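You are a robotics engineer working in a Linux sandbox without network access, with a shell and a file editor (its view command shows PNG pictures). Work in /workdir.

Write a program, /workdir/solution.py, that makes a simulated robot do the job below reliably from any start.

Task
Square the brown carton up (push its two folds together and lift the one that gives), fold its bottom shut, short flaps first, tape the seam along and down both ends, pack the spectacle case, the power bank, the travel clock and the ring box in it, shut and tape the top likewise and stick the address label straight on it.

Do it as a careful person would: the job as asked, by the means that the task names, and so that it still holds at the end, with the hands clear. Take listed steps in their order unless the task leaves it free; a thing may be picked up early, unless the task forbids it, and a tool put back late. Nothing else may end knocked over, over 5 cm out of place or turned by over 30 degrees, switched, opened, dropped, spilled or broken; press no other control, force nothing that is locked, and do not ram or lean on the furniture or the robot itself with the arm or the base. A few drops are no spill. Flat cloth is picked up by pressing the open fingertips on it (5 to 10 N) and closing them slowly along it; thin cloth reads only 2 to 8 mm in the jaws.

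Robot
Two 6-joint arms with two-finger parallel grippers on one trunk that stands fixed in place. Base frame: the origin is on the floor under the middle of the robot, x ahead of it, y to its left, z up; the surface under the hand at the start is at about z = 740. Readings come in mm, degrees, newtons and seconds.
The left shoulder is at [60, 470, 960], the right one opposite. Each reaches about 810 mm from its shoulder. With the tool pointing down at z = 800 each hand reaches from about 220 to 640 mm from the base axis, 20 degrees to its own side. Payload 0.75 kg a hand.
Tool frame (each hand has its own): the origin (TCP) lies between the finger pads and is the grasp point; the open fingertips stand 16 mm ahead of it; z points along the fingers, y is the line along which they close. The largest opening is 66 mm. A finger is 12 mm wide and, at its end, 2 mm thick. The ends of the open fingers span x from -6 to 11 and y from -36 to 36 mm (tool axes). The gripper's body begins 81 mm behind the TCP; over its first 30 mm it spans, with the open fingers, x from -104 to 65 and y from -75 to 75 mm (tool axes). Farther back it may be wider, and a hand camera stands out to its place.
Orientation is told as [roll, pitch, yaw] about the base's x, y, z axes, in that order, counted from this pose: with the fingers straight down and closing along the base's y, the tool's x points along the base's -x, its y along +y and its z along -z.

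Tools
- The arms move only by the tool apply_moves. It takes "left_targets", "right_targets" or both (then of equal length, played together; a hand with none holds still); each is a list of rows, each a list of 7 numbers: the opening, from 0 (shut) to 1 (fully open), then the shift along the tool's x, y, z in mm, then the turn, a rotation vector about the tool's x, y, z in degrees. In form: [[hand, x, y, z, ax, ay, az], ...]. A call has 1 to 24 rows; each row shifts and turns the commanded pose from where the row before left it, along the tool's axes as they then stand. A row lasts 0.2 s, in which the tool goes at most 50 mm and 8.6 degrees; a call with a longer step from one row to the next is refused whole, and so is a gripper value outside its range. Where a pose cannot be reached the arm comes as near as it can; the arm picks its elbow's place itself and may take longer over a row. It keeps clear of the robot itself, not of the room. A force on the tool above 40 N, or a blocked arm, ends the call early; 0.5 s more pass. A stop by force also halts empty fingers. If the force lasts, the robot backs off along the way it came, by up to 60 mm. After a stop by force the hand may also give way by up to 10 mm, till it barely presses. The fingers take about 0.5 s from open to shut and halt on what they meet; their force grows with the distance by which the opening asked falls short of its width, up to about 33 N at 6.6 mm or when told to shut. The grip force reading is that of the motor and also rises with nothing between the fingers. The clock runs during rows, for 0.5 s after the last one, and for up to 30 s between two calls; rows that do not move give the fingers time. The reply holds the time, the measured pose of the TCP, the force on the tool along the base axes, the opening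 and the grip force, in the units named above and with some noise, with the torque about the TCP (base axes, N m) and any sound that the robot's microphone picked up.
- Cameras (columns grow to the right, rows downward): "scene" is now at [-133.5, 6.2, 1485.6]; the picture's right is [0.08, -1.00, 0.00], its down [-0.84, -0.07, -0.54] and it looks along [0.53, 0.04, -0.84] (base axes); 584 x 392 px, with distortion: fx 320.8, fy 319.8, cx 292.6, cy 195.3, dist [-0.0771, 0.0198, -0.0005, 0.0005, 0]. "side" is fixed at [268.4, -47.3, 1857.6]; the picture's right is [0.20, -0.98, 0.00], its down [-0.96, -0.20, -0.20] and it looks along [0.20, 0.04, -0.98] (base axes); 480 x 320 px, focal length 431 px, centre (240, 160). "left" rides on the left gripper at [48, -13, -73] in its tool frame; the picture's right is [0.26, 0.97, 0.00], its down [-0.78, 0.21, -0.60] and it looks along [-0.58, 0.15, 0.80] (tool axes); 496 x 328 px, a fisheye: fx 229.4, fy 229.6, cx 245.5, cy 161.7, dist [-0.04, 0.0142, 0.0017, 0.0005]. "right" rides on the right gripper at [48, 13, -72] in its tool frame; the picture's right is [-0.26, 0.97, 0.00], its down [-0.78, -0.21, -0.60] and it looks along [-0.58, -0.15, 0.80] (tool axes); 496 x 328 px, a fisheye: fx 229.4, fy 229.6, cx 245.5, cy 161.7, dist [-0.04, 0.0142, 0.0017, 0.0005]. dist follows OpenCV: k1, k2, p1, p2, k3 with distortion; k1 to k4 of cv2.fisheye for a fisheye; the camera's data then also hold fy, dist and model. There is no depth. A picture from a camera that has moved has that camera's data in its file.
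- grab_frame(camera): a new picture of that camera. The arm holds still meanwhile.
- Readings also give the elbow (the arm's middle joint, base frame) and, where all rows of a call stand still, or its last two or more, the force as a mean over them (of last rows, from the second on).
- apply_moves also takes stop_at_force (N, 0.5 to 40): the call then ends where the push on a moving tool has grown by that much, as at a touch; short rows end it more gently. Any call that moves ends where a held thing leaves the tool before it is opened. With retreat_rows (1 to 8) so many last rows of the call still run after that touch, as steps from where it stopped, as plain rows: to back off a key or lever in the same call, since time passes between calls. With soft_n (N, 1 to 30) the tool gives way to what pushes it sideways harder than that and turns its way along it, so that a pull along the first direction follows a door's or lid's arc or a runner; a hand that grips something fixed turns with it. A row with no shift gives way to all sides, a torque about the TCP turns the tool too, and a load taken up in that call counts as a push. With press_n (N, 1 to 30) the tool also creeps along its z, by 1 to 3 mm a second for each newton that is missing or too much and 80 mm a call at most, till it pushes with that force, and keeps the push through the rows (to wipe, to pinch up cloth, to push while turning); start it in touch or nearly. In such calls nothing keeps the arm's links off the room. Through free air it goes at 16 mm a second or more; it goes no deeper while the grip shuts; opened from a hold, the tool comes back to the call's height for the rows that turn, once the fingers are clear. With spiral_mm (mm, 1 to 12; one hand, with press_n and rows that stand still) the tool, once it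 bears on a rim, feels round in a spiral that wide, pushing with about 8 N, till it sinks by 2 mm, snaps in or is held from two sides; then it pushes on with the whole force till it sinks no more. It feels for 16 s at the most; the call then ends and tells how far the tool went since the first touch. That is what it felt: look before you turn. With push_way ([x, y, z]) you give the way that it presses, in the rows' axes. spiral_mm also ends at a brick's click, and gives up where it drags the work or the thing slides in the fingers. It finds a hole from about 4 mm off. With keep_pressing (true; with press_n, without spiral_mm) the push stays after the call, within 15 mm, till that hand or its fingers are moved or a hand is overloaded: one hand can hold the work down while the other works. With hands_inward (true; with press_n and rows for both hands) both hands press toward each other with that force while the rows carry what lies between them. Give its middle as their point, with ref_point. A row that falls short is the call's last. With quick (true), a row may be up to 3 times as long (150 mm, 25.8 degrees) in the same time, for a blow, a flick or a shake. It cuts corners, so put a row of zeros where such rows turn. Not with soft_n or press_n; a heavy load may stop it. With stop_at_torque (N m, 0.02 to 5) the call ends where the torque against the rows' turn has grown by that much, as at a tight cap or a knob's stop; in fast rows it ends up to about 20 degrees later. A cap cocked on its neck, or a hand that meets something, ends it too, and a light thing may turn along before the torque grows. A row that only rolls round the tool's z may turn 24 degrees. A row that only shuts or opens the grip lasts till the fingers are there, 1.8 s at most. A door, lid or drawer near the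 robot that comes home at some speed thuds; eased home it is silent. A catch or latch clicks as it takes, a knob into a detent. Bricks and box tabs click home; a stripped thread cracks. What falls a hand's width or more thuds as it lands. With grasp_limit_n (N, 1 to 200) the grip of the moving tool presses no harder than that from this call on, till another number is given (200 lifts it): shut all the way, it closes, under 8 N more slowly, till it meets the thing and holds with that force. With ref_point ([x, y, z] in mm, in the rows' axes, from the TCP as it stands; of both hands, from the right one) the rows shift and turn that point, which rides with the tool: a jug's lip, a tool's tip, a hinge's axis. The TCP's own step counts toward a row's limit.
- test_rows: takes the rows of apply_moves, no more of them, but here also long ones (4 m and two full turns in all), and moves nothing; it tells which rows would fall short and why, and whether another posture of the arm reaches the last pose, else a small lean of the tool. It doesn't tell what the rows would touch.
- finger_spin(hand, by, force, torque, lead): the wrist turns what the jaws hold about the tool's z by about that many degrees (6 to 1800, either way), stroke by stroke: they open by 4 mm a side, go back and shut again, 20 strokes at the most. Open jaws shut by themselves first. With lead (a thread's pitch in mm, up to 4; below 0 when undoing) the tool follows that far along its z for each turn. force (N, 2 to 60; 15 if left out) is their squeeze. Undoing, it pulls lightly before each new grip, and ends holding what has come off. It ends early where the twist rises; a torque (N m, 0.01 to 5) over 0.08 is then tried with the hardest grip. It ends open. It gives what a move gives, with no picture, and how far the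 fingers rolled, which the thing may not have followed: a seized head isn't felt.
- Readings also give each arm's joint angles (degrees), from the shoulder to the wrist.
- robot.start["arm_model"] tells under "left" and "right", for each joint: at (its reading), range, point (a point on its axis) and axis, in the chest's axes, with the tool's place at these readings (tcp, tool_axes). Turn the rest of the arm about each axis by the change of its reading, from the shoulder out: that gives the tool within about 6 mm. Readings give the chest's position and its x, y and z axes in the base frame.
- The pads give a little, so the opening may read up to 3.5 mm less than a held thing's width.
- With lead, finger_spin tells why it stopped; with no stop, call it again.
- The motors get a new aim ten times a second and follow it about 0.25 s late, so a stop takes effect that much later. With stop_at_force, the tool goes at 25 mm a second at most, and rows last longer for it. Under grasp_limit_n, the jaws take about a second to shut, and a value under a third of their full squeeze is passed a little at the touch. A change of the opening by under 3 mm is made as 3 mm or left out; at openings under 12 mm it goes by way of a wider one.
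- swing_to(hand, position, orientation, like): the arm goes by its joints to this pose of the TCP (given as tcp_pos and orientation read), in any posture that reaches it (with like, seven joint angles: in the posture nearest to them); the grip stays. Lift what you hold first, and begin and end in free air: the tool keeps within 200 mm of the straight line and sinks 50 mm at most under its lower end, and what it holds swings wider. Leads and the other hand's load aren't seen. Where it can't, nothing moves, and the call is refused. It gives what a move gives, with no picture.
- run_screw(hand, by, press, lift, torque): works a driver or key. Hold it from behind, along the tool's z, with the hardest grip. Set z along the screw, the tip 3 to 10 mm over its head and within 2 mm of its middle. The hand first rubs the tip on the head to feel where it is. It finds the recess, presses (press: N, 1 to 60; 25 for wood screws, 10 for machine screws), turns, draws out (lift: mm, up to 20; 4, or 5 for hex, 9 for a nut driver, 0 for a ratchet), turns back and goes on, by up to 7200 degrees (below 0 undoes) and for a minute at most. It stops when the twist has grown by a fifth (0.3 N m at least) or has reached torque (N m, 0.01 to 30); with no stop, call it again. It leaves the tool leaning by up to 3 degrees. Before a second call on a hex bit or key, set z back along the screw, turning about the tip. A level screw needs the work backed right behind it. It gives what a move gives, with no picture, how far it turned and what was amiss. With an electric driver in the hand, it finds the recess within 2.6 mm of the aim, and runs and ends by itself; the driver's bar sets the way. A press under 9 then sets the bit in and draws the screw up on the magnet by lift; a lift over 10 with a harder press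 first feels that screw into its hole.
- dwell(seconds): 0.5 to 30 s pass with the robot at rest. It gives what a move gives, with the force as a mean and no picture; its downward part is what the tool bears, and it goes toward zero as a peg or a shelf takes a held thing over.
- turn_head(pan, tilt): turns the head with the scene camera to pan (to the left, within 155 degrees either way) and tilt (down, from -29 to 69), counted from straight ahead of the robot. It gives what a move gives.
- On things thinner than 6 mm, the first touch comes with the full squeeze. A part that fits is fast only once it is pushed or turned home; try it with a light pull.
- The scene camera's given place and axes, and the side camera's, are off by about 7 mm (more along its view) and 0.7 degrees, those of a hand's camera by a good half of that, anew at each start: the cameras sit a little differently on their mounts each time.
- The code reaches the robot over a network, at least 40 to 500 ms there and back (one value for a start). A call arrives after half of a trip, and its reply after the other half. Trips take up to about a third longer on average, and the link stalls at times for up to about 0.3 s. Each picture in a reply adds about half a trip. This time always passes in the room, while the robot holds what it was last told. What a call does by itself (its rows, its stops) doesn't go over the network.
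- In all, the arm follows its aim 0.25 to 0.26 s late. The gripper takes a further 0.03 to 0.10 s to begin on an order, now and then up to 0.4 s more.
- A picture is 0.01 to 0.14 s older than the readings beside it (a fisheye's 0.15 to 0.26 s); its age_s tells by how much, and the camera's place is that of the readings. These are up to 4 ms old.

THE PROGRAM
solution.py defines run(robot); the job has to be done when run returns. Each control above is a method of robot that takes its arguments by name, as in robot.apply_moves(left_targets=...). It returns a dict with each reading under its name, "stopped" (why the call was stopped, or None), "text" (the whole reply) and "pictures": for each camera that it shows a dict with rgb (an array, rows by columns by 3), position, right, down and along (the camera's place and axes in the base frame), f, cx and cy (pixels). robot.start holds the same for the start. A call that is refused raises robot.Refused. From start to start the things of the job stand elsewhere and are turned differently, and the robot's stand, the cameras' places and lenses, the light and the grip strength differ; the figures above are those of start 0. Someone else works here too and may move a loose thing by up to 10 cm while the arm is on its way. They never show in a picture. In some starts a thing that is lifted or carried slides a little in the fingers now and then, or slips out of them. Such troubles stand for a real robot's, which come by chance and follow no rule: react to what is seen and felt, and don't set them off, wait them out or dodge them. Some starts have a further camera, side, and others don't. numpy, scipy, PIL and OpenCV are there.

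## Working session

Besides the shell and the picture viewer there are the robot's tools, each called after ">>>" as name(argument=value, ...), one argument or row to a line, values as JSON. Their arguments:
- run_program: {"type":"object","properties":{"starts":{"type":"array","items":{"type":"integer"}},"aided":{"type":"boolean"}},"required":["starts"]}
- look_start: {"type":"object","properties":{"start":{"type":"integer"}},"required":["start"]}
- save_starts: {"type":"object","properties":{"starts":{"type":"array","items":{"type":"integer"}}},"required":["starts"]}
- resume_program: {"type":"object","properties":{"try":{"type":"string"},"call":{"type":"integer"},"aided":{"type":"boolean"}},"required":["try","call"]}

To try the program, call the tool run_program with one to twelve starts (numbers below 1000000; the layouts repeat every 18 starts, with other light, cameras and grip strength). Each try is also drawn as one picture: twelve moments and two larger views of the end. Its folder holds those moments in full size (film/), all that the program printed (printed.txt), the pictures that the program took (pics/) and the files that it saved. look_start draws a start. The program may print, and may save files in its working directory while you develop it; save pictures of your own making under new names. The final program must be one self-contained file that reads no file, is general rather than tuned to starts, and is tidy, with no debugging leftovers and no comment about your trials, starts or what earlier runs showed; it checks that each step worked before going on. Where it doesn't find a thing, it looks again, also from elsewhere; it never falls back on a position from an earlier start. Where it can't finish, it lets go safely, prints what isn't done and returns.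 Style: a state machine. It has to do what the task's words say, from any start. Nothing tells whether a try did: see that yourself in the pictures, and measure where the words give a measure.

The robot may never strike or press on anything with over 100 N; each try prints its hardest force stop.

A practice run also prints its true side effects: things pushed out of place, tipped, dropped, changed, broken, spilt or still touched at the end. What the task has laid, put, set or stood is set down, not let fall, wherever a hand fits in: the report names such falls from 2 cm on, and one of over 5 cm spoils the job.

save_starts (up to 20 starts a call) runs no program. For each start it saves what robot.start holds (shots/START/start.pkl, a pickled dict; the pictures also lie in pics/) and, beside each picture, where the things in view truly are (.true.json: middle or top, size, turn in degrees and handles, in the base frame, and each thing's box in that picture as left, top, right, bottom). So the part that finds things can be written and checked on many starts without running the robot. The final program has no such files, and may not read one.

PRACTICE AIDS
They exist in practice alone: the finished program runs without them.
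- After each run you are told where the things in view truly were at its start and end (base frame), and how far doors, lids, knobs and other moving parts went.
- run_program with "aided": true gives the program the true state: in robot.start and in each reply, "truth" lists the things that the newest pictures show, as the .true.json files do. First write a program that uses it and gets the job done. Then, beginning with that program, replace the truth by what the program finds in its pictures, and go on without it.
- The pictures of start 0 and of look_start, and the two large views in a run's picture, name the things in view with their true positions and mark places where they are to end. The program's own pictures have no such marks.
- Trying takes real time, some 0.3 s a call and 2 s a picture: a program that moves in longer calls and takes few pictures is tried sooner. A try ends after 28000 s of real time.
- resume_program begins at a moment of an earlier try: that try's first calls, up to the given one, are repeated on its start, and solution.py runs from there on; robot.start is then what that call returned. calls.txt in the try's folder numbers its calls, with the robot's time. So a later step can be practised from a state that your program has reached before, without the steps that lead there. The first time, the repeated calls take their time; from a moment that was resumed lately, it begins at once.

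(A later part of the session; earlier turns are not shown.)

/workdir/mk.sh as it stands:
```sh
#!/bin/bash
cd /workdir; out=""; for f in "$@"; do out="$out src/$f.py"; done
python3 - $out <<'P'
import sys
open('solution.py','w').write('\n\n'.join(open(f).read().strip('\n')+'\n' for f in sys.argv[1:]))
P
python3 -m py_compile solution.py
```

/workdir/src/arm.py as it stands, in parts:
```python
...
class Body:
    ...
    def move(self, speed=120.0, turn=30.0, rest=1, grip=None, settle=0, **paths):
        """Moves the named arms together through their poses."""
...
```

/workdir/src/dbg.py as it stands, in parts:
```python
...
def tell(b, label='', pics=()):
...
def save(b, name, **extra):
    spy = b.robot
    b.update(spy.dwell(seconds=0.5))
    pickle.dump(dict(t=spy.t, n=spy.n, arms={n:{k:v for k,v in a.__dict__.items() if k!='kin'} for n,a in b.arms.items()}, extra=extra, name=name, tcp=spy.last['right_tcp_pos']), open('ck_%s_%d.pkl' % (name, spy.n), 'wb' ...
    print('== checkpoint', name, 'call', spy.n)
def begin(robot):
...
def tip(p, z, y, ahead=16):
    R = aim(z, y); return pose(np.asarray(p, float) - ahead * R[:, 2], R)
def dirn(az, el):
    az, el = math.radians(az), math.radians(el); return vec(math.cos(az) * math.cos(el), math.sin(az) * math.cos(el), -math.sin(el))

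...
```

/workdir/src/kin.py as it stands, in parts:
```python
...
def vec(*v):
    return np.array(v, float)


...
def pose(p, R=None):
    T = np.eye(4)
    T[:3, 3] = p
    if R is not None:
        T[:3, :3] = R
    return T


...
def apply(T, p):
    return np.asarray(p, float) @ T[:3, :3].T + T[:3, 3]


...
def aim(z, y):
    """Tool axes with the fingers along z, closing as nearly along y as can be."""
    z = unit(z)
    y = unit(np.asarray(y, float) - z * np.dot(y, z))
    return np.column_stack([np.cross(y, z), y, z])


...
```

View /workdir/v/a.png

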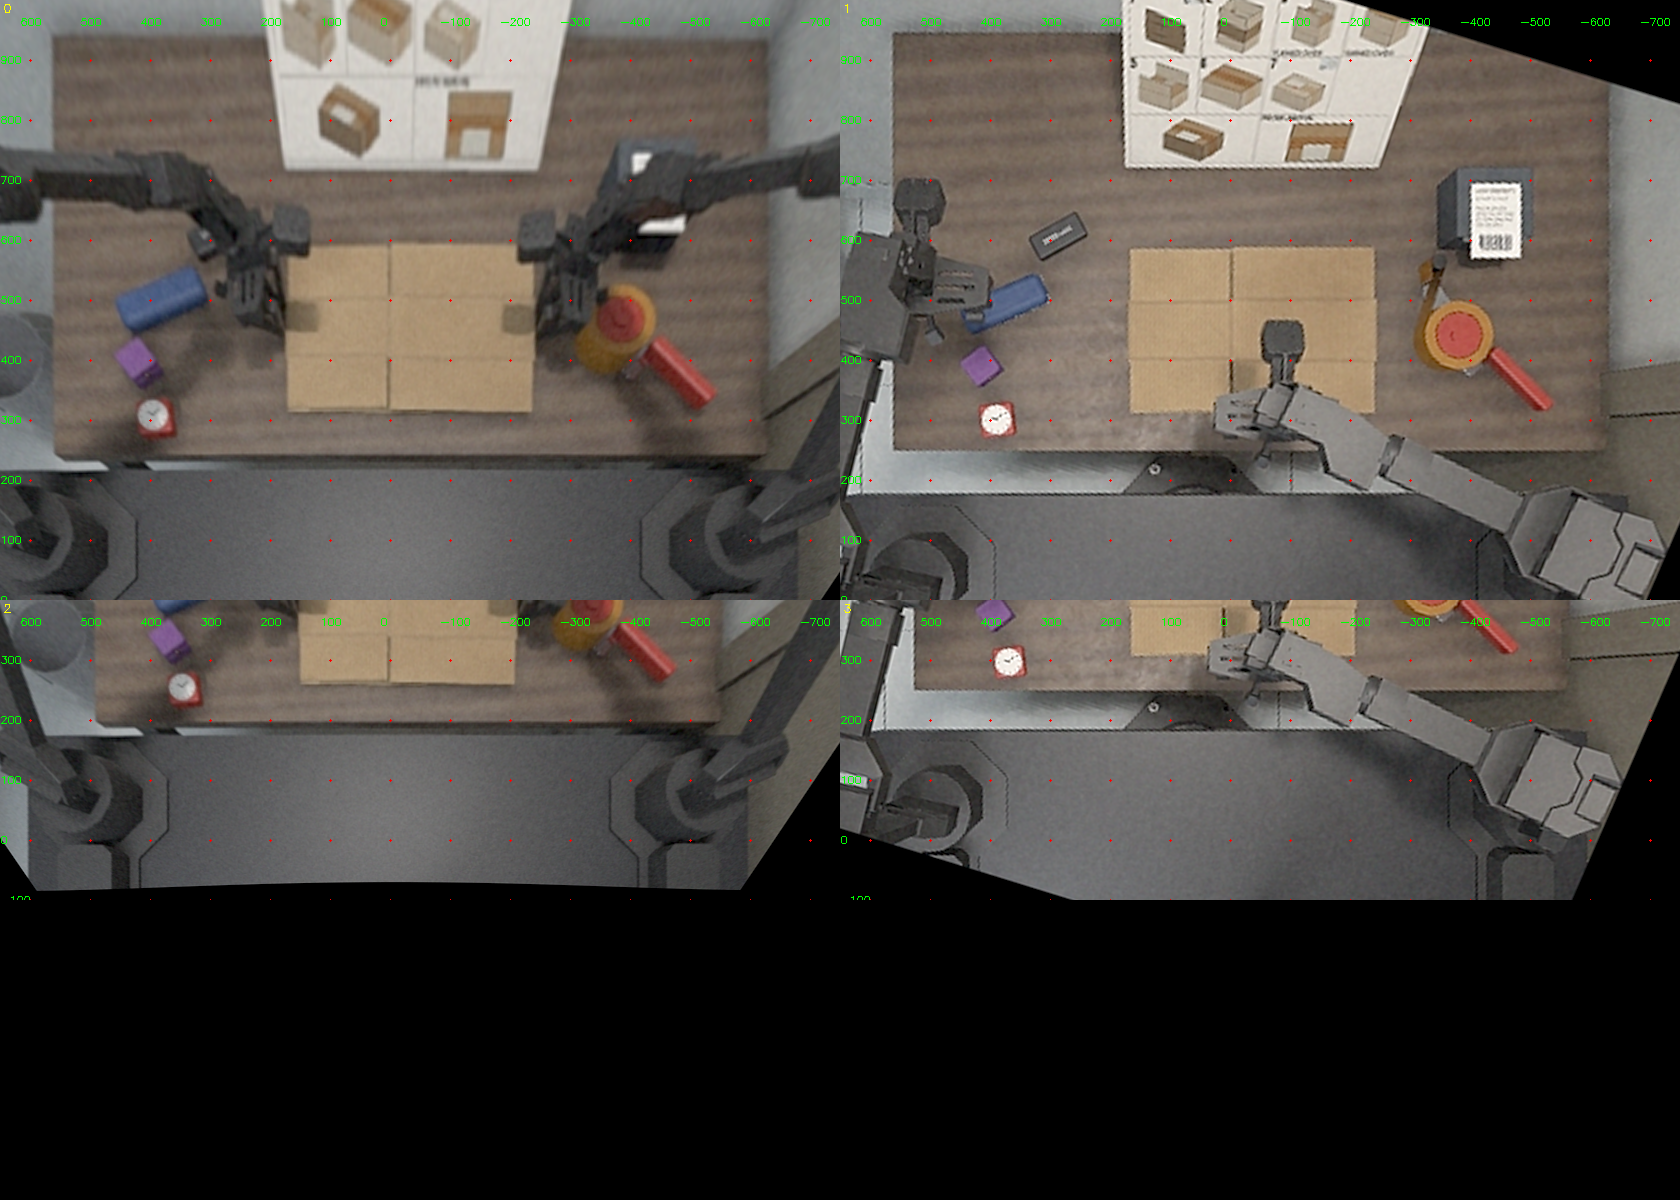

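```bash
cd /workdir; cat >> src/dbg.py <<'E'
def at(p,z,y,local):
    R=aim(z,y); return pose(np.asarray(p,float)-R@vec(*local),R)
def walls(b):
    d={t['name'][13:]:t for t in b.robot.truth};c=d.get('') 
    print('      ',' '.join('%s=%g'%(k,t['now']) for k,t in d.items() if 'wall' in k),c and (c['centre'],c['yaw'],c['tilt']))
E
cat > src/e3.py <<'E'
def run(robot):
    b,ck,ex=begin(robot);L,R=b.left,b.right
    lz=dirn(-15,52);ly=np.cross(lz,np.cross(Z,lz))   # y up
    lp=lambda x,z:at((x,10,z),lz,ly,(0,-17.5,16))
    rp=lambda y,z,el=74:tip((455,y,z),dirn(90,el),-X)
    if not ck:
        b.robot.turn_head(pan=0,tilt=50)
        b.move(left=lp(298,850),right=rp(-265,850),grip=0.5,settle=2);tell(b,'',['scene']);print(L.q)
        b.move(left=lp(298,755),right=rp(-265,755),speed=80)
        b.move(left=lp(298,732),right=rp(-265,735),speed=30);tell(b,'down')
        zl=apply(L.T,(0,-17.5,16))[2];zr=apply(R.T,(0,0,16))[2];print(zl,zr)
        b.move(left=lp(298,zl+6),right=rp(-265,zr+1),speed=30,settle=1);tell(b,'up',['left'])
        b.move(left=lp(318,zl+6),speed=20);tell(b,'in',['left']);print(apply(L.T,(0,-17.5,16)))
        b.move(left=lp(318,zl-4),speed=20);tell(b,'press',['left','scene']);print(apply(L.T,(0,-17.5,16)))
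        save(b,'pinned')
    b.move(right=rp(-240,743,70),speed=20);tell(b);walls(b)
    for a in (3,6,10,15,20):
        r=167;el=max(45,70-a)
        b.move(right=rp(-75-r*math.cos(math.radians(a)),740+r*math.sin(math.radians(a)),el),speed=30);tell(b,a);walls(b)
    tell(b,'',['left','scene'])
    save(b,'pre')
E
./mk.sh kin cam arm dbg e3
```

```text
(no output)
```

>>> run_program(
  starts=[10],
  aided=true,
)

```text
start 10: the program ran to its end; ended at 32 s after 26 calls; force stops 0; side effects: parcel left bottom is still touched; picture: runs/011_start10/film.png
truly, at the start (base frame, mm): brown carton middle [445.0, 45.0, 742.0], turned -90.0 degrees; spectacle case middle [487.0, 369.0, 757.0], turned -67.0 degrees; brown carton inside top [400.0, 45.0, 828.0], turned -90.0 degrees; power bank middle [599.0, 281.0, 751.0], turned -61.0 degrees; travel clock middle [296.0, 381.0, 753.0], turned -83.0 degrees; ring box middle [384.0, 406.0, 757.0], turned -53.0 degrees; address label middle [605.0, -410.0, 815.0], turned -90.0 degrees; brown carton front bottom flap middle [351.0, 45.0, 742.0], turned to 0.0 degrees (shut 90.0, open 0.0); brown carton back bottom flap middle [351.0, -125.0, 752.0], turned to 0.0 degrees (shut 90.0, open 0.0); brown carton left bottom flap middle [355.0, 80.0, 749.0], turned to 0.0 degrees (shut 90.0, open 0.0); brown carton left wall middle [445.0, 80.0, 749.0], turned to 2.0 degrees (shut 90.0, open 0.0); brown carton back wall middle [445.0, -125.0, 752.0], turned to 178.0 degrees (shut 90.0, open 0.0); brown carton front top flap middle [539.0, 45.0, 742.0], turned to 0.0 degrees (shut 90.0, open 0.0); brown carton left top flap middle [535.0, 80.0, 749.0], turned to 0.0 degrees (shut 90.0, open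 0.0); brown carton back top flap middle [539.0, -125.0, 752.0], turned to 0.0 degrees (shut 90.0, open 0.0); red tape gun middle [411.0, -396.0, 769.0], turned 45.0 degrees
truly, at the end (base frame, mm): spectacle case middle [487.0, 369.0, 757.0], turned -67.0 degrees; brown carton inside top [404.0, 46.0, 828.0], turned -88.0 degrees; power bank middle [599.0, 281.0, 751.0], turned -61.0 degrees; travel clock middle [296.0, 381.0, 753.0], turned -83.0 degrees; ring box middle [384.0, 406.0, 757.0], turned -53.0 degrees; address label middle [605.0, -410.0, 815.0], turned -90.0 degrees; brown carton front bottom flap middle [355.0, 44.0, 742.0], turned to -0.0 degrees (shut 90.0, open 0.0); brown carton left bottom flap middle [357.0, 80.0, 748.0], turned to 0.4 degrees (shut 90.0, open 0.0); brown carton right wall middle [457.0, -157.0, 745.0], turned to 2.0 degrees (shut 90.0, open 0.0); brown carton left wall middle [447.0, 83.0, 749.0], turned to 2.0 degrees (shut 90.0, open 0.0); brown carton back wall middle [455.0, -122.0, 752.0], turned to 178.0 degrees (shut 90.0, open 0.0); brown carton right bottom flap middle [367.0, -160.0, 745.0], turned to -0.0 degrees (shut 90.0, open 0.0); red tape gun middle [411.0, -396.0, 769.0], turned 45.0 degrees; brown carton right top flap middle [547.0, -153.0, 745.0], turned to -0.0 degrees (shut 90.0, open 0.0); brown carton back bottom flap middle [362.0, -125.0, 752.0], turned to 0.0 degrees (shut 90.0, open 0.0); brown carton back top flap middle [549.0, -118.0, 752.0], turned to 0.0 degrees (shut 90.0, open 0.0)
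truly, parts that move: brown carton front bottom flap turns from 90 (shut) to 0 (open) degrees: 0 at the start, -0.1 to 0 on the way, -0 at the end; brown carton back bottom flap turns from 90 (shut) to 0 (open) degrees: 0 at the start, 0 to 0 on the way, 0 at the end; brown carton left bottom flap turns from 90 (shut) to 0 (open) degrees: 0 at the start, 0 to 0.6 on the way, 0.4 at the end; brown carton left wall turns from 90 (shut) to 0 (open) degrees: 2 at the start, 2 to 2 on the way, 2 at the end; brown carton back wall turns from 90 (shut) to 0 (open) degrees: 178 at the start, 178 to 178 on the way, 178 at the end; brown carton front top flap turns from 90 (shut) to 0 (open) degrees: 0 at the start, 0 to 0 on the way, 0 at the end; brown carton left top flap turns from 90 (shut) to 0 (open) degrees: 0 at the start, 0 to 0 on the way, 0 at the end; brown carton back top flap turns from 90 (shut) to 0 (open) degrees: 0 at the start, 0 to 0 on the way, 0 at the end
       fbf=0 lbf=0 kw=178 lw=2 kbf=0 ktf=0 ltf=0 in ([400.0, 45.0, 828.0], -90.0) fw ([445.0, 45.0, 742.0], -90.0, 0)
[ 73.9  28.6  94.9 -47.6  45.5  -0.3]
#7 t12 down | l [308.   3. 776.] lag[ -6.   6. -21.] F[-8. 16. 25.] w32 | r [ 455. -266.  757.] lag[ 0. -4. -7.] F[-14.  -9.  19.] w32
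752.6913858133291 741.6509997852529
#11 t16 up | l [302.   9. 782.] lag[-0.  0. -0.] F[ 0.  3. -6.] w33 | r [ 455. -269.  758.] lag[ 0. -1.  0.] F[ 9.  4. -6.] w33
       fbf=-0 lbf=0.4 kw=178 lw=2 kbf=0 ktf=0 ftf=0 ltf=0 in ([402.0, 43.0, 829.0], -90.0) fw None
#13 t18 in | l [322.   9. 783.] lag[ 0.  0. -1.] F[-4. 10.  4.] w33 | r [ 454. -269.  758.] lag[ 0. -1.  0.] F[ 8.  4. -6.] w33
       fbf=-0 lbf=0.4 lw=2 kw=178 kbf=0 ktf=0 ftf=0 ltf=0 in ([402.0, 43.0, 829.0], -90.0) fw None
[317.7   9.8 759.7]
#16 t20 press | l [323.   7. 778.] lag[-1.  2. -6.] F[-5. 11.  9.] w33 | r [ 454. -269.  758.] lag[ 1. -0. -0.] F[ 6.  4. -6.] w33
       fbf=-0 lbf=0.4 lw=2 kw=178 kbf=0 ktf=0 ftf=0 ltf=0 in ([403.0, 42.0, 828.0], -90.0) fw None
[319.3   8.1 754.3]
== checkpoint pinned call 17
#18 t23  | l [325.   7. 778.] lag[-3.  2. -6.] F[-4.  7.  8.] w33 | r [ 456. -251.  758.] lag[-2.  6. -0.] F[-9. -9.  4.] w33
       left wall=2 back wall=178 ([631.0, -410.0, 777.0], -90.0, 0)
#19 t25 3 | l [325.   7. 778.] lag[-4.  2. -6.] F[-4.  8.  6.] w33 | r [ 453. -250.  761.] lag[2. 2. 2.] F[11.  3. -8.] w33
       left wall=2 back wall=178 ([631.0, -410.0, 777.0], -90.0, 0)
#20 t26 6 | l [325.   7. 778.] lag[-4.  2. -6.] F[-2.  7.  7.] w33 | r [ 453. -247.  770.] lag[ 2. -1.  2.] F[11.  5. -8.] w33
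       back wall=178 left wall=2 ([631.0, -410.0, 777.0], -90.0, 0)
#21 t27 10 | l [325.   7. 778.] lag[-4.  2. -6.] F[-3.  7.  7.] w33 | r [ 453. -247.  780.] lag[ 2. -0.  3.] F[11.  5. -8.] w33
       left wall=2 back wall=178 ([631.0, -410.0, 777.0], -90.0, 0)
#22 t28 15 | l [325.   7. 778.] lag[-4.  2. -6.] F[-2.  7.  7.] w33 | r [ 453. -245.  793.] lag[ 2. -1.  3.] F[12.  4. -8.] w33
       left wall=2 back wall=178 ([631.0, -410.0, 777.0], -90.0, 0)
#23 t30 20 | l [326.   7. 778.] lag[-4.  2. -6.] F[-2.  6.  7.] w33 | r [ 452. -242.  807.] lag[ 3. -0.  3.] F[11.  3. -7.] w33
       left wall=2 back wall=178 ([631.0, -410.0, 777.0], -90.0, 0)
#25 t30  | l [326.   7. 778.] lag[-4.  2. -6.] F[-2.  6.  7.] w33 | r [ 452. -242.  807.] lag[ 3. -0.  3.] F[11.  3. -7.] w33
       fbf=-0 lbf=0.4 lw=2 kw=178 kbf=0 ktf=0 ftf=0 ltf=0 in ([404.0, 46.0, 828.0], -88.0) fw None
== checkpoint pre call 26
```

```bash
cd /workdir; ls; cat src/kin.py src/cam.py src/arm.py src/dbg.py
```

```text
__pycache__
an1.py
an2.py
an3.py
an4.py
dev.py
mk.sh
mont.py
pics
runs
shots
solution.py
src
start0
tab.py
v
import math
import re
import cv2
import numpy as np
from scipy.optimize import least_squares
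from scipy.spatial.transform import Rotation

X, Y, Z = np.eye(3)
DOWN = np.diag([-1.0, 1.0, -1.0])
SIDE = {"left": 1.0, "right": -1.0}


def vec(*v):
    return np.array(v, float)


def unit(v):
    return np.asarray(v, float) / max(np.linalg.norm(v), 1e-12)


def rot(axis, degrees):
    return cv2.Rodrigues(unit(axis) * math.radians(degrees))[0]


def rotvec(R):
    return np.degrees(Rotation.from_matrix(R).as_rotvec())


def from_rotvec(v):
    return cv2.Rodrigues(np.radians(np.asarray(v, float)))[0]


def pose(p, R=None):
    T = np.eye(4)
    T[:3, 3] = p
    if R is not None:
        T[:3, :3] = R
    return T


def inv(T):
    return pose(-T[:3, :3].T @ T[:3, 3], T[:3, :3].T)


def apply(T, p):
    return np.asarray(p, float) @ T[:3, :3].T + T[:3, 3]


def from_rpy(rpy):
    return rot(Z, rpy[2]) @ rot(Y, rpy[1]) @ rot(X, rpy[0]) @ DOWN


def to_rpy(R):
    return Rotation.from_matrix(R @ DOWN.T).as_euler("xyz", degrees=True)


def aim(z, y):
    """Tool axes with the fingers along z, closing as nearly along y as can be."""
    z = unit(z)
    y = unit(np.asarray(y, float) - z * np.dot(y, z))
    return np.column_stack([np.cross(y, z), y, z])


def blend(A, B, s):
    R = A[:3, :3] @ from_rotvec(s * rotvec(A[:3, :3].T @ B[:3, :3]))
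    return pose(A[:3, 3] + s * (B[:3, 3] - A[:3, 3]), R)


def wrap(a, period=360.0):
    return (a + period / 2) % period - period / 2


UPPER, FORE, HAND = vec(59.55, 0, 300.0), 300.0, 199.8
LOW = vec(-175, -104, 2, -175, -105, -175)
HIGH = vec(175, 70, 178, 175, 126, 175)
FLANGE = np.column_stack([-Z, Y, X])


class Kinematics:
    """One arm; joints are waist, shoulder, elbow, forearm roll, wrist pitch, wrist roll."""

    def __init__(self, name):
        self.shoulder = vec(60, 470 * SIDE[name], 960)
        s = -SIDE[name]
        self.sign = vec(s, 1, 1, s, 1, s)

    def chain(self, q):
        a = np.asarray(q) * self.sign
        R1 = rot(Z, a[0])
        R2 = R1 @ rot(Y, a[1])
        R3 = R2 @ rot(Y, a[2] - 90)
        R4 = R3 @ rot(X, a[3])
        R5 = R4 @ rot(Y, a[4])
        R6 = R5 @ rot(X, a[5])
        elbow = self.shoulder + R2 @ UPPER
        wrist = elbow + FORE * R3[:, 0]
        points = [self.shoulder, self.shoulder, elbow, wrist, wrist, wrist]
        axes = np.array([Z, R1[:, 1], R1[:, 1], R3[:, 0], R4[:, 1], R5[:, 0]]) * self.sign[:, None]
        return pose(wrist + HAND * R6[:, 0], R6 @ FLANGE), points, axes

    def fk(self, q):
        return self.chain(q)[0]

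    def jacobian(self, q):
        T, points, axes = self.chain(q)
        return np.vstack([np.cross(axes, T[:3, 3] - np.array(points)).T, axes.T])

    def ik(self, T, near):
        """The elbow-up joints nearest to near, and by how many mm the wrist is out of reach."""
        w = T[:3, 3] - HAND * T[:3, 2] - self.shoulder
        a0 = math.degrees(math.atan2(w[1], w[0]))
        r, L = math.hypot(w[0], w[1]), np.linalg.norm(UPPER)
        d = math.hypot(r, w[2])
        short = max(0.0, d - (L + FORE - 0.01))
        d -= short
        lift = math.atan2(w[2], r) + math.acos(np.clip((L * L + d * d - FORE ** 2) / (2 * L * d), -1, 1))
        inner = math.acos(np.clip((L * L + FORE ** 2 - d * d) / (2 * L * FORE), -1, 1))
        lean = math.degrees(math.atan2(UPPER[0], UPPER[2]))
        a1 = 90 - math.degrees(lift) - lean
        a2 = 180 - math.degrees(inner) + lean
        M = (rot(Z, a0) @ rot(Y, a1 + a2 - 90)).T @ T[:3, :3] @ FLANGE.T
        a4 = math.degrees(math.acos(np.clip(M[0, 0], -1, 1)))
        a3 = math.degrees(math.atan2(M[1, 0], -M[2, 0]))
        a5 = math.degrees(math.atan2(M[0, 1], M[0, 2]))
        options = [vec(a0, a1, a2, a3, a4, a5), vec(a0, a1, a2, a3 + 180, -a4, a5 + 180)]
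        options = [near + wrap(o * self.sign - near) for o in options]
        return min(options, key=lambda o: np.abs(o - near).sum()), short
class Picture:
    """A camera picture with its lens and its place in the base frame."""

    def __init__(self, data):
        self.rgb = np.asarray(data["rgb"])
        axes = np.column_stack([data["right"], data["down"], data["along"]])
        u, _, v = np.linalg.svd(axes)
        self.T = pose(data["position"], u @ v)
        self.focal = vec(data["f"], data.get("fy", data["f"]))
        self.centre = vec(data["cx"], data["cy"])
        self.dist = np.asarray(data.get("dist", np.zeros(5)), float)
        self.fisheye = data.get("model") == "fisheye"
        self.size = vec(self.rgb.shape[1], self.rgb.shape[0])

    def project(self, points, T=None):
        c = apply(inv(self.T if T is None else T), np.atleast_2d(points))
        k = self.dist
        if self.fisheye:
            r = np.maximum(np.hypot(c[..., 0], c[..., 1]), 1e-9)
            t = np.minimum(np.arctan2(r, c[..., 2]), 1.8)
            t2 = t * t
            xy = c[..., :2] * (t * (1 + t2 * (k[0] + t2 * (k[1] + t2 * (k[2] + t2 * k[3])))) / r)[..., None]
        else:
            x, y = np.moveaxis(np.clip(c[..., :2] / np.maximum(c[..., 2:], 1e-3), -3, 3), -1, 0)
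            r2 = x * x + y * y
            g = 1 + r2 * (k[0] + r2 * (k[1] + r2 * k[4]))
            xy = np.stack([x * g + 2 * k[2] * x * y + k[3] * (r2 + 2 * x * x),
                           y * g + k[2] * (r2 + 2 * y * y) + 2 * k[3] * x * y], -1)
        return xy * self.focal + self.centre

    def rays(self, pixels):
        xy = ((np.atleast_2d(pixels) - self.centre) / self.focal).astype(float)
        if self.fisheye:
            d = np.maximum(np.linalg.norm(xy, axis=1), 1e-9)
            t, k = d.copy(), self.dist
            for _ in range(8):
                t2 = t * t
                t = d / (1 + t2 * (k[0] + t2 * (k[1] + t2 * (k[2] + t2 * k[3]))))
            c = np.column_stack([xy * (np.sin(t) / d)[:, None], np.cos(t)])
        else:
            xy = cv2.undistortPoints(xy[:, None], np.eye(3), self.dist)[:, 0]
            c = np.column_stack([xy, np.ones(len(xy))])
            c /= np.linalg.norm(c, axis=1)[:, None]
        return c @ self.T[:3, :3].T

    def on_level(self, pixels, z):
        d = self.rays(pixels)
        return self.T[:3, 3] + d * ((z - self.T[2, 3]) / np.minimum(d[:, 2], -1e-3))[:, None]
PLAY = vec(0.17, 0.95, 0.42, 0.24, 0.25, 0.25)
OPENING = 66.0
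TICK = 0.2


class Failed(Exception):
    """A step did not work out."""


class Arm:
    """Tracks one arm's command and leads each joint by its friction band."""

    def __init__(self, name, reply):
        self.name = name
        self.kin = Kinematics(name)
        self.read(reply)
        self.grip = round(self.width / OPENING, 2)
        self.trim = np.zeros(6)
        self.anchor()

    def read(self, reply):
        n = self.name
        self.T = pose(reply[n + "_tcp_pos"], from_rpy(reply[n + "_orientation"]))
        self.q = np.delete(reply[n + "_joint angles"], 2)
        self.width = reply[n + "_width"]
        self.force = vec(*reply.get(n + "_mean force", reply[n + "_contact_force"]))

    def anchor(self):
        self.goal = self.T.copy()
        self.q_goal = self.kin.ik(self.T, self.q)[0]
        self.lead = np.zeros(6)
        self.command = self.kin.fk(self.q_goal)

    def lag(self):
        return self.goal[:3, 3] - self.T[:3, 3]

    def row(self, goal, grip):
        q = self.kin.ik(goal, self.q_goal)[0]
        self.lead = np.clip(self.lead + 6 * (q - self.q_goal), -PLAY, PLAY)
        self.goal, self.q_goal, self.grip = goal, q, grip
        target = self.kin.fk(q + self.lead + self.trim)
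        step = inv(self.command) @ target
        shift, turn = step[:3, 3], rotvec(step[:3, :3])
        scale = min(1.0, 49.5 / max(np.linalg.norm(shift), 1e-9), 8.5 / max(np.linalg.norm(turn), 1e-9))
        self.command = self.command @ pose(shift * scale, from_rotvec(turn * scale))
        return [float(v) for v in (grip, *(shift * scale), *(turn * scale))]

    def correct(self):
        error = self.q_goal - self.kin.ik(self.T, self.q)[0]
        lead = np.where(np.abs(error) > 0.08, PLAY * np.sign(error), self.lead)
        self.trim += np.clip(0.8 * error * (lead * self.lead > 0.5 * PLAY ** 2), -1.5, 1.5)
        self.lead = lead


class Body:
    """Both arms and the cameras."""

    def __init__(self, robot):
        self.robot = robot
        self.arms = {name: Arm(name, robot.start) for name in SIDE}
        self.left, self.right = self.arms["left"], self.arms["right"]

    def update(self, reply):
        for arm in self.arms.values():
            arm.read(reply)
        return reply

    def look(self, camera):
        return Picture(self.robot.grab_frame(camera=camera)["pictures"][camera])

    def play(self, steps, **options):
        """Runs lists of (pose, grip) for one arm or both; False where a stop ended them."""
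        count = max(len(s) for s in steps.values())
        for first in range(0, count, 24):
            rows = {name + "_targets": [self.arms[name].row(*s[min(i, len(s) - 1)])
                                        for i in range(first, min(count, first + 24))]
                    for name, s in steps.items()}
            reply = self.update(self.robot.apply_moves(**rows, **options))
            if reply["stopped"]:
                print("stopped:", reply["stopped"])
                for arm in self.arms.values():
                    arm.anchor()
                return False
        return True

    def move(self, speed=120.0, turn=30.0, rest=1, grip=None, settle=0, **paths):
        """Moves the named arms together through their poses."""
        options = {k: paths.pop(k) for k in list(paths) if k not in SIDE}
        paths = {n: [self.arms[n].goal] + (list(p) if isinstance(p, list) else [p]) for n, p in paths.items()}
        legs = max(len(p) for p in paths.values())
        paths = {n: p + p[-1:] * (legs - len(p)) for n, p in paths.items()}
        times = [0.0]
        for i in range(1, legs):
            times.append(times[-1] + max(1e-3, *(max(
                np.linalg.norm(p[i][:3, 3] - p[i - 1][:3, 3]) / speed,
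                np.linalg.norm(rotvec(p[i - 1][:3, :3].T @ p[i][:3, :3])) / turn) for p in paths.values())))
        count = int(math.ceil(times[-1] / TICK))
        where = np.interp(np.arange(1, count + 1) / count * times[-1], times, np.arange(legs))
        steps = {}
        for n, p in paths.items():
            g = self.arms[n].grip if grip is None else grip
            poses = [blend(p[min(int(w), legs - 2)], p[min(int(w), legs - 2) + 1], w - min(int(w), legs - 2))
                     for w in where]
            steps[n] = [(T, g) for T in poses + poses[-1:] * rest]
        done = self.play(steps, **options)
        if done and settle:
            self.settle(*paths, within=settle)
        return done

    def settle(self, *names, within=1.5):
        for _ in range(4):
            off = [self.arms[n] for n in names if np.linalg.norm(self.arms[n].lag()) > within]
            if not off:
                return
            for arm in off:
                arm.correct()
            self.play({arm.name: [(arm.goal, arm.grip)] * 2 for arm in off})

    def jaws(self, name, grip, rows=3, **options):
        self.play({name: [(self.arms[name].goal, grip)] * rows}, **options)
        return self.arms[name].width
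import pickle, glob, os, json
np.set_printoptions(precision=1, suppress=True, linewidth=200)
class Spy:
    def __init__(s, robot):
        s.r = robot; s.start = robot.start; s.Refused = robot.Refused; s.n = 0; s.t = robot.start['t']
        s.truth = robot.start.get('truth'); s.log = []; s.pics = []
    def __getattr__(s, k):
        f = getattr(s.r, k)
        def g(**a):
            r = f(**a); s.n += 1; s.t = r.get('t', s.t); s.truth = r.get('truth', s.truth); s.last = r
            for line in r['text'].split('\n'):
                if any(w in line.split(':')[0] for w in ('sound', 'hear', 'micro', 'note')): print('   !!', s.n, line)
            if k == 'grab_frame': s.pics.append((s.n, a['camera'], r['pictures'][a['camera']], s.truth))
            return r
        return g
def T_(spy, name):
    for t in spy.truth or []:
        if t['name'] == name or t['name'] == 'brown carton ' + name: return t
def tell(b, label='', pics=()):
    spy = b.robot
    for c in pics: b.look(c)
    s = ''
    for t in spy.truth or []:
        n = t['name'].replace('brown carton', '').strip()
        if 'now' in t: s += ' %s=%g' % (''.join(w[0] for w in n.split()) if not n.startswith('back') else 'k' + ''.join(w[0] for w in n.split()[1:]), t['now'])
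    c = T_(spy, 'inside'); d = T_(spy, 'brown carton')
    print('#%d t%.0f %s' % (spy.n, spy.t, label), *['| %s %s lag%s F%s w%.0f' % (a.name[0], a.T[:3, 3].round(), a.lag().round(), a.force.round(), a.width) for a in b.arms.values()])
    if pics: print('     ', s, 'in', c and (c['top'], c['yaw']), 'fw', d and (d['centre'], d['yaw'], d['tilt']))
def save(b, name, **extra):
    spy = b.robot
    b.update(spy.dwell(seconds=0.5))
    pickle.dump(dict(t=spy.t, n=spy.n, arms={n:{k:v for k,v in a.__dict__.items() if k!='kin'} for n,a in b.arms.items()}, extra=extra, name=name, tcp=spy.last['right_tcp_pos']), open('ck_%s_%d.pkl' % (name, spy.n), 'wb'))
    print('== checkpoint', name, 'call', spy.n)
def begin(robot):
    spy = Spy(robot); b = Body(spy)
    if spy.t > 0:
        for f in sorted(glob.glob('/workdir/runs/*/ck_*.pkl'), reverse=True):
            try: c = pickle.load(open(f, 'rb'))
            except Exception: continue
            if abs(c['t'] - spy.t) < 0.11 and np.linalg.norm(np.subtract(c['tcp'], robot.start['right_tcp_pos'])) < 1.5:
                [a.__dict__.update(c['arms'][n]) for n,a in b.arms.items()]; spy.n = c['n']; b.update(robot.start)
                print('resumed', f); return b, c['name'], c['extra']
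        print('NO CHECKPOINT at', spy.t)
    return b, None, {}
def tip(p, z, y, ahead=16):
    R = aim(z, y); return pose(np.asarray(p, float) - ahead * R[:, 2], R)
def dirn(az, el):
    az, el = math.radians(az), math.radians(el); return vec(math.cos(az) * math.cos(el), math.sin(az) * math.cos(el), -math.sin(el))

def campose(h,p,at,right):
    s=SIDE[h]
    C=np.column_stack([[.26*s,.97,0],[-.78,.21*s,-.6],[-.58,.15*s,.8]]);C=aim(C[:,2],C[:,1])
    z=unit(np.array(at,float)-p);x=unit(np.array(right,float)-z*np.dot(right,z));R=np.column_stack([x,np.cross(z,x),z])@C.T
    return pose(np.array(p)-R@vec(48,-13*s,-72),R)
def at(p,z,y,local):
    R=aim(z,y); return pose(np.asarray(p,float)-R@vec(*local),R)
def walls(b):
    d={t['name'][13:]:t for t in b.robot.truth};c=d.get('') 
    print('      ',' '.join('%s=%g'%(k,t['now']) for k,t in d.items() if 'wall' in k),c and (c['centre'],c['yaw'],c['tilt']))
```

```bash
cd /workdir; cat src/e3.py; cat dev.py mont.py mk.sh; ls runs runs/011_start10 runs/011_start10/pics; cat runs/011_start10/printed.txt | tail -50
```

```text
def run(robot):
    b,ck,ex=begin(robot);L,R=b.left,b.right
    lz=dirn(-15,52);ly=np.cross(lz,np.cross(Z,lz))   # y up
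    lp=lambda x,z:at((x,10,z),lz,ly,(0,-17.5,16))
    rp=lambda y,z,el=74:tip((455,y,z),dirn(90,el),-X)
    if not ck:
        b.robot.turn_head(pan=0,tilt=50)
        b.move(left=lp(298,850),right=rp(-265,850),grip=0.5,settle=2);tell(b,'',['scene']);print(L.q)
        b.move(left=lp(298,755),right=rp(-265,755),speed=80)
        b.move(left=lp(298,732),right=rp(-265,735),speed=30);tell(b,'down')
        zl=apply(L.T,(0,-17.5,16))[2];zr=apply(R.T,(0,0,16))[2];print(zl,zr)
        b.move(left=lp(298,zl+6),right=rp(-265,zr+1),speed=30,settle=1);tell(b,'up',['left'])
        b.move(left=lp(318,zl+6),speed=20);tell(b,'in',['left']);print(apply(L.T,(0,-17.5,16)))
        b.move(left=lp(318,zl-4),speed=20);tell(b,'press',['left','scene']);print(apply(L.T,(0,-17.5,16)))
        save(b,'pinned')
    b.move(right=rp(-240,743,70),speed=20);tell(b);walls(b)
    for a in (3,6,10,15,20):
        r=167;el=max(45,70-a)
        b.move(right=rp(-75-r*math.cos(math.radians(a)),740+r*math.sin(math.radians(a)),el),speed=30);tell(b,a);walls(b)
    tell(b,'',['left','scene'])
    save(b,'pre')
import sys,pickle,json,glob
def load(*names):
    for n in names: exec(compile(open(f'/workdir/src/{n}.py').read(),f'/workdir/src/{n}.py','exec'),globals())
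load('kin','cam')
from mont import mont
np.set_printoptions(precision=2,suppress=True,linewidth=220)
def loadpic(f):
    d=json.load(open(f.replace('.png','.json')));d['rgb']=cv2.imread(f)[:,:,::-1].copy();return d
def draw(im,P,pts,col,T=None,s=1,closed=True):
    pts=np.asarray(pts,float);n=len(pts)
    for i in range(n if closed else n-1):
        uv=P.project(np.linspace(pts[i],pts[(i+1)%n],12),T)
        cv2.polylines(im,[np.round(((uv+.5)*s-.5)*16).clip(-1e6,1e6).astype(np.int32)],False,col,1,cv2.LINE_AA,4)
def ortho(P,z,x0=0,x1=1000,y0=-750,y1=650,s=0.7,grid=100):
    yy,xx=np.meshgrid(np.arange(y1,y0,-1/s),np.arange(x1,x0,-1/s))
    uv=P.project(np.stack([xx,yy,np.full_like(xx,z)],-1).reshape(-1,3)).reshape(xx.shape+(2,)).astype(np.float32)
    im=cv2.remap(P.rgb[:,:,::-1],uv[...,0],uv[...,1],cv2.INTER_CUBIC);im=(255*(im/255.)**.7).astype(np.uint8)
    if grid:
      for x in range(-(-x0//grid)*grid,x1,grid):
        cv2.putText(im,str(x),(0,int((x1-x)*s)+3),0,.35,(0,255,0))
        for y in range(-(-y0//grid)*grid,y1,grid): cv2.circle(im,(int((y1-y)*s),int((x1-x)*s)),1,(0,0,255),-1)
      for y in range(-(-y0//grid)*grid,y1,grid): cv2.putText(im,str(y),(int((y1-y)*s)-10,25),0,.35,(0,255,0))
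    return im
import sys,cv2,numpy as np
def mont(files,out,cols,scale=1.0,labels=None):
    ims=[cv2.imread(f) if isinstance(f,str) else f for f in files]
    ims=[cv2.resize(i,None,fx=scale,fy=scale,interpolation=cv2.INTER_CUBIC if scale>1 else cv2.INTER_AREA) for i in ims]
    h=max(i.shape[0] for i in ims);w=max(i.shape[1] for i in ims)
    rows=(len(ims)+cols-1)//cols
    M=np.zeros((rows*h,cols*w,3),np.uint8)
    for k,i in enumerate(ims):
        r,c=divmod(k,cols);M[r*h:r*h+i.shape[0],c*w:c*w+i.shape[1]]=i
        l=labels[k] if labels else (files[k][-28:] if isinstance(files[k],str) else str(k))
        cv2.putText(M,l,(c*w+3,r*h+12),0,0.4,(0,255,255),1)
    cv2.imwrite(out,M)
if __name__=='__main__':
    mont(sys.argv[4:],sys.argv[1],int(sys.argv[2]),float(sys.argv[3]))
#!/bin/bash
cd /workdir; out=""; for f in "$@"; do out="$out src/$f.py"; done
python3 - $out <<'P'
import sys
open('solution.py','w').write('\n\n'.join(open(f).read().strip('\n')+'\n' for f in sys.argv[1:]))
P
python3 -m py_compile solution.py
runs:
002_start1
003_start1
004_start1
004_start10
004_start7
005_start1
006_start1
007_start1
008_start1
009_start10
010_start10
011_start10

runs/011_start10:
calls.txt
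ck_pinned_17.pkl
ck_pre_26.pkl
film
film.png
pics
printed.txt
solution.py

runs/011_start10/pics:
000_left.json
000_left.png
000_right.json
000_right.png
000_scene.json
000_scene.png
000_side.json
000_side.png
006_scene.json
006_scene.png
013_left.json
013_left.png
015_left.json
015_left.png
018_left.json
018_left.png
019_scene.json
019_scene.png
028_left.json
028_left.png
029_scene.json
029_scene.png
#5 t8  | l [302.   9. 872.] lag[-0. -0.  2.] F[  4. -13.  -4.] w33 | r [ 455. -270.  864.] lag[0. 0. 1.] F[-1. -1. -5.] w33
       fbf=0 lbf=0 kw=178 lw=2 kbf=0 ktf=0 ltf=0 in ([400.0, 45.0, 828.0], -90.0) fw ([445.0, 45.0, 742.0], -90.0, 0)
[ 73.9  28.6  94.9 -47.6  45.5  -0.3]
#7 t12 down | l [308.   3. 776.] lag[ -6.   6. -21.] F[-8. 16. 25.] w32 | r [ 455. -266.  757.] lag[ 0. -4. -7.] F[-14.  -9.  19.] w32
752.6913858133291 741.6509997852529
#11 t16 up | l [302.   9. 782.] lag[-0.  0. -0.] F[ 0.  3. -6.] w33 | r [ 455. -269.  758.] lag[ 0. -1.  0.] F[ 9.  4. -6.] w33
       fbf=-0 lbf=0.4 kw=178 lw=2 kbf=0 ktf=0 ftf=0 ltf=0 in ([402.0, 43.0, 829.0], -90.0) fw None
#13 t18 in | l [322.   9. 783.] lag[ 0.  0. -1.] F[-4. 10.  4.] w33 | r [ 454. -269.  758.] lag[ 0. -1.  0.] F[ 8.  4. -6.] w33
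       fbf=-0 lbf=0.4 lw=2 kw=178 kbf=0 ktf=0 ftf=0 ltf=0 in ([402.0, 43.0, 829.0], -90.0) fw None
[317.7   9.8 759.7]
#16 t20 press | l [323.   7. 778.] lag[-1.  2. -6.] F[-5. 11.  9.] w33 | r [ 454. -269.  758.] lag[ 1. -0. -0.] F[ 6.  4. -6.] w33
       fbf=-0 lbf=0.4 lw=2 kw=178 kbf=0 ktf=0 ftf=0 ltf=0 in ([403.0, 42.0, 828.0], -90.0) fw None
[319.3   8.1 754.3]
== checkpoint pinned call 17
#18 t23  | l [325.   7. 778.] lag[-3.  2. -6.] F[-4.  7.  8.] w33 | r [ 456. -251.  758.] lag[-2.  6. -0.] F[-9. -9.  4.] w33
       left wall=2 back wall=178 ([631.0, -410.0, 777.0], -90.0, 0)
#19 t25 3 | l [325.   7. 778.] lag[-4.  2. -6.] F[-4.  8.  6.] w33 | r [ 453. -250.  761.] lag[2. 2. 2.] F[11.  3. -8.] w33
       left wall=2 back wall=178 ([631.0, -410.0, 777.0], -90.0, 0)
#20 t26 6 | l [325.   7. 778.] lag[-4.  2. -6.] F[-2.  7.  7.] w33 | r [ 453. -247.  770.] lag[ 2. -1.  2.] F[11.  5. -8.] w33
       back wall=178 left wall=2 ([631.0, -410.0, 777.0], -90.0, 0)
#21 t27 10 | l [325.   7. 778.] lag[-4.  2. -6.] F[-3.  7.  7.] w33 | r [ 453. -247.  780.] lag[ 2. -0.  3.] F[11.  5. -8.] w33
       left wall=2 back wall=178 ([631.0, -410.0, 777.0], -90.0, 0)
#22 t28 15 | l [325.   7. 778.] lag[-4.  2. -6.] F[-2.  7.  7.] w33 | r [ 453. -245.  793.] lag[ 2. -1.  3.] F[12.  4. -8.] w33
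       left wall=2 back wall=178 ([631.0, -410.0, 777.0], -90.0, 0)
#23 t30 20 | l [326.   7. 778.] lag[-4.  2. -6.] F[-2.  6.  7.] w33 | r [ 452. -242.  807.] lag[ 3. -0.  3.] F[11.  3. -7.] w33
       left wall=2 back wall=178 ([631.0, -410.0, 777.0], -90.0, 0)
#25 t30  | l [326.   7. 778.] lag[-4.  2. -6.] F[-2.  6.  7.] w33 | r [ 452. -242.  807.] lag[ 3. -0.  3.] F[11.  3. -7.] w33
       fbf=-0 lbf=0.4 lw=2 kw=178 kbf=0 ktf=0 ftf=0 ltf=0 in ([404.0, 46.0, 828.0], -88.0) fw None
== checkpoint pre call 26
```

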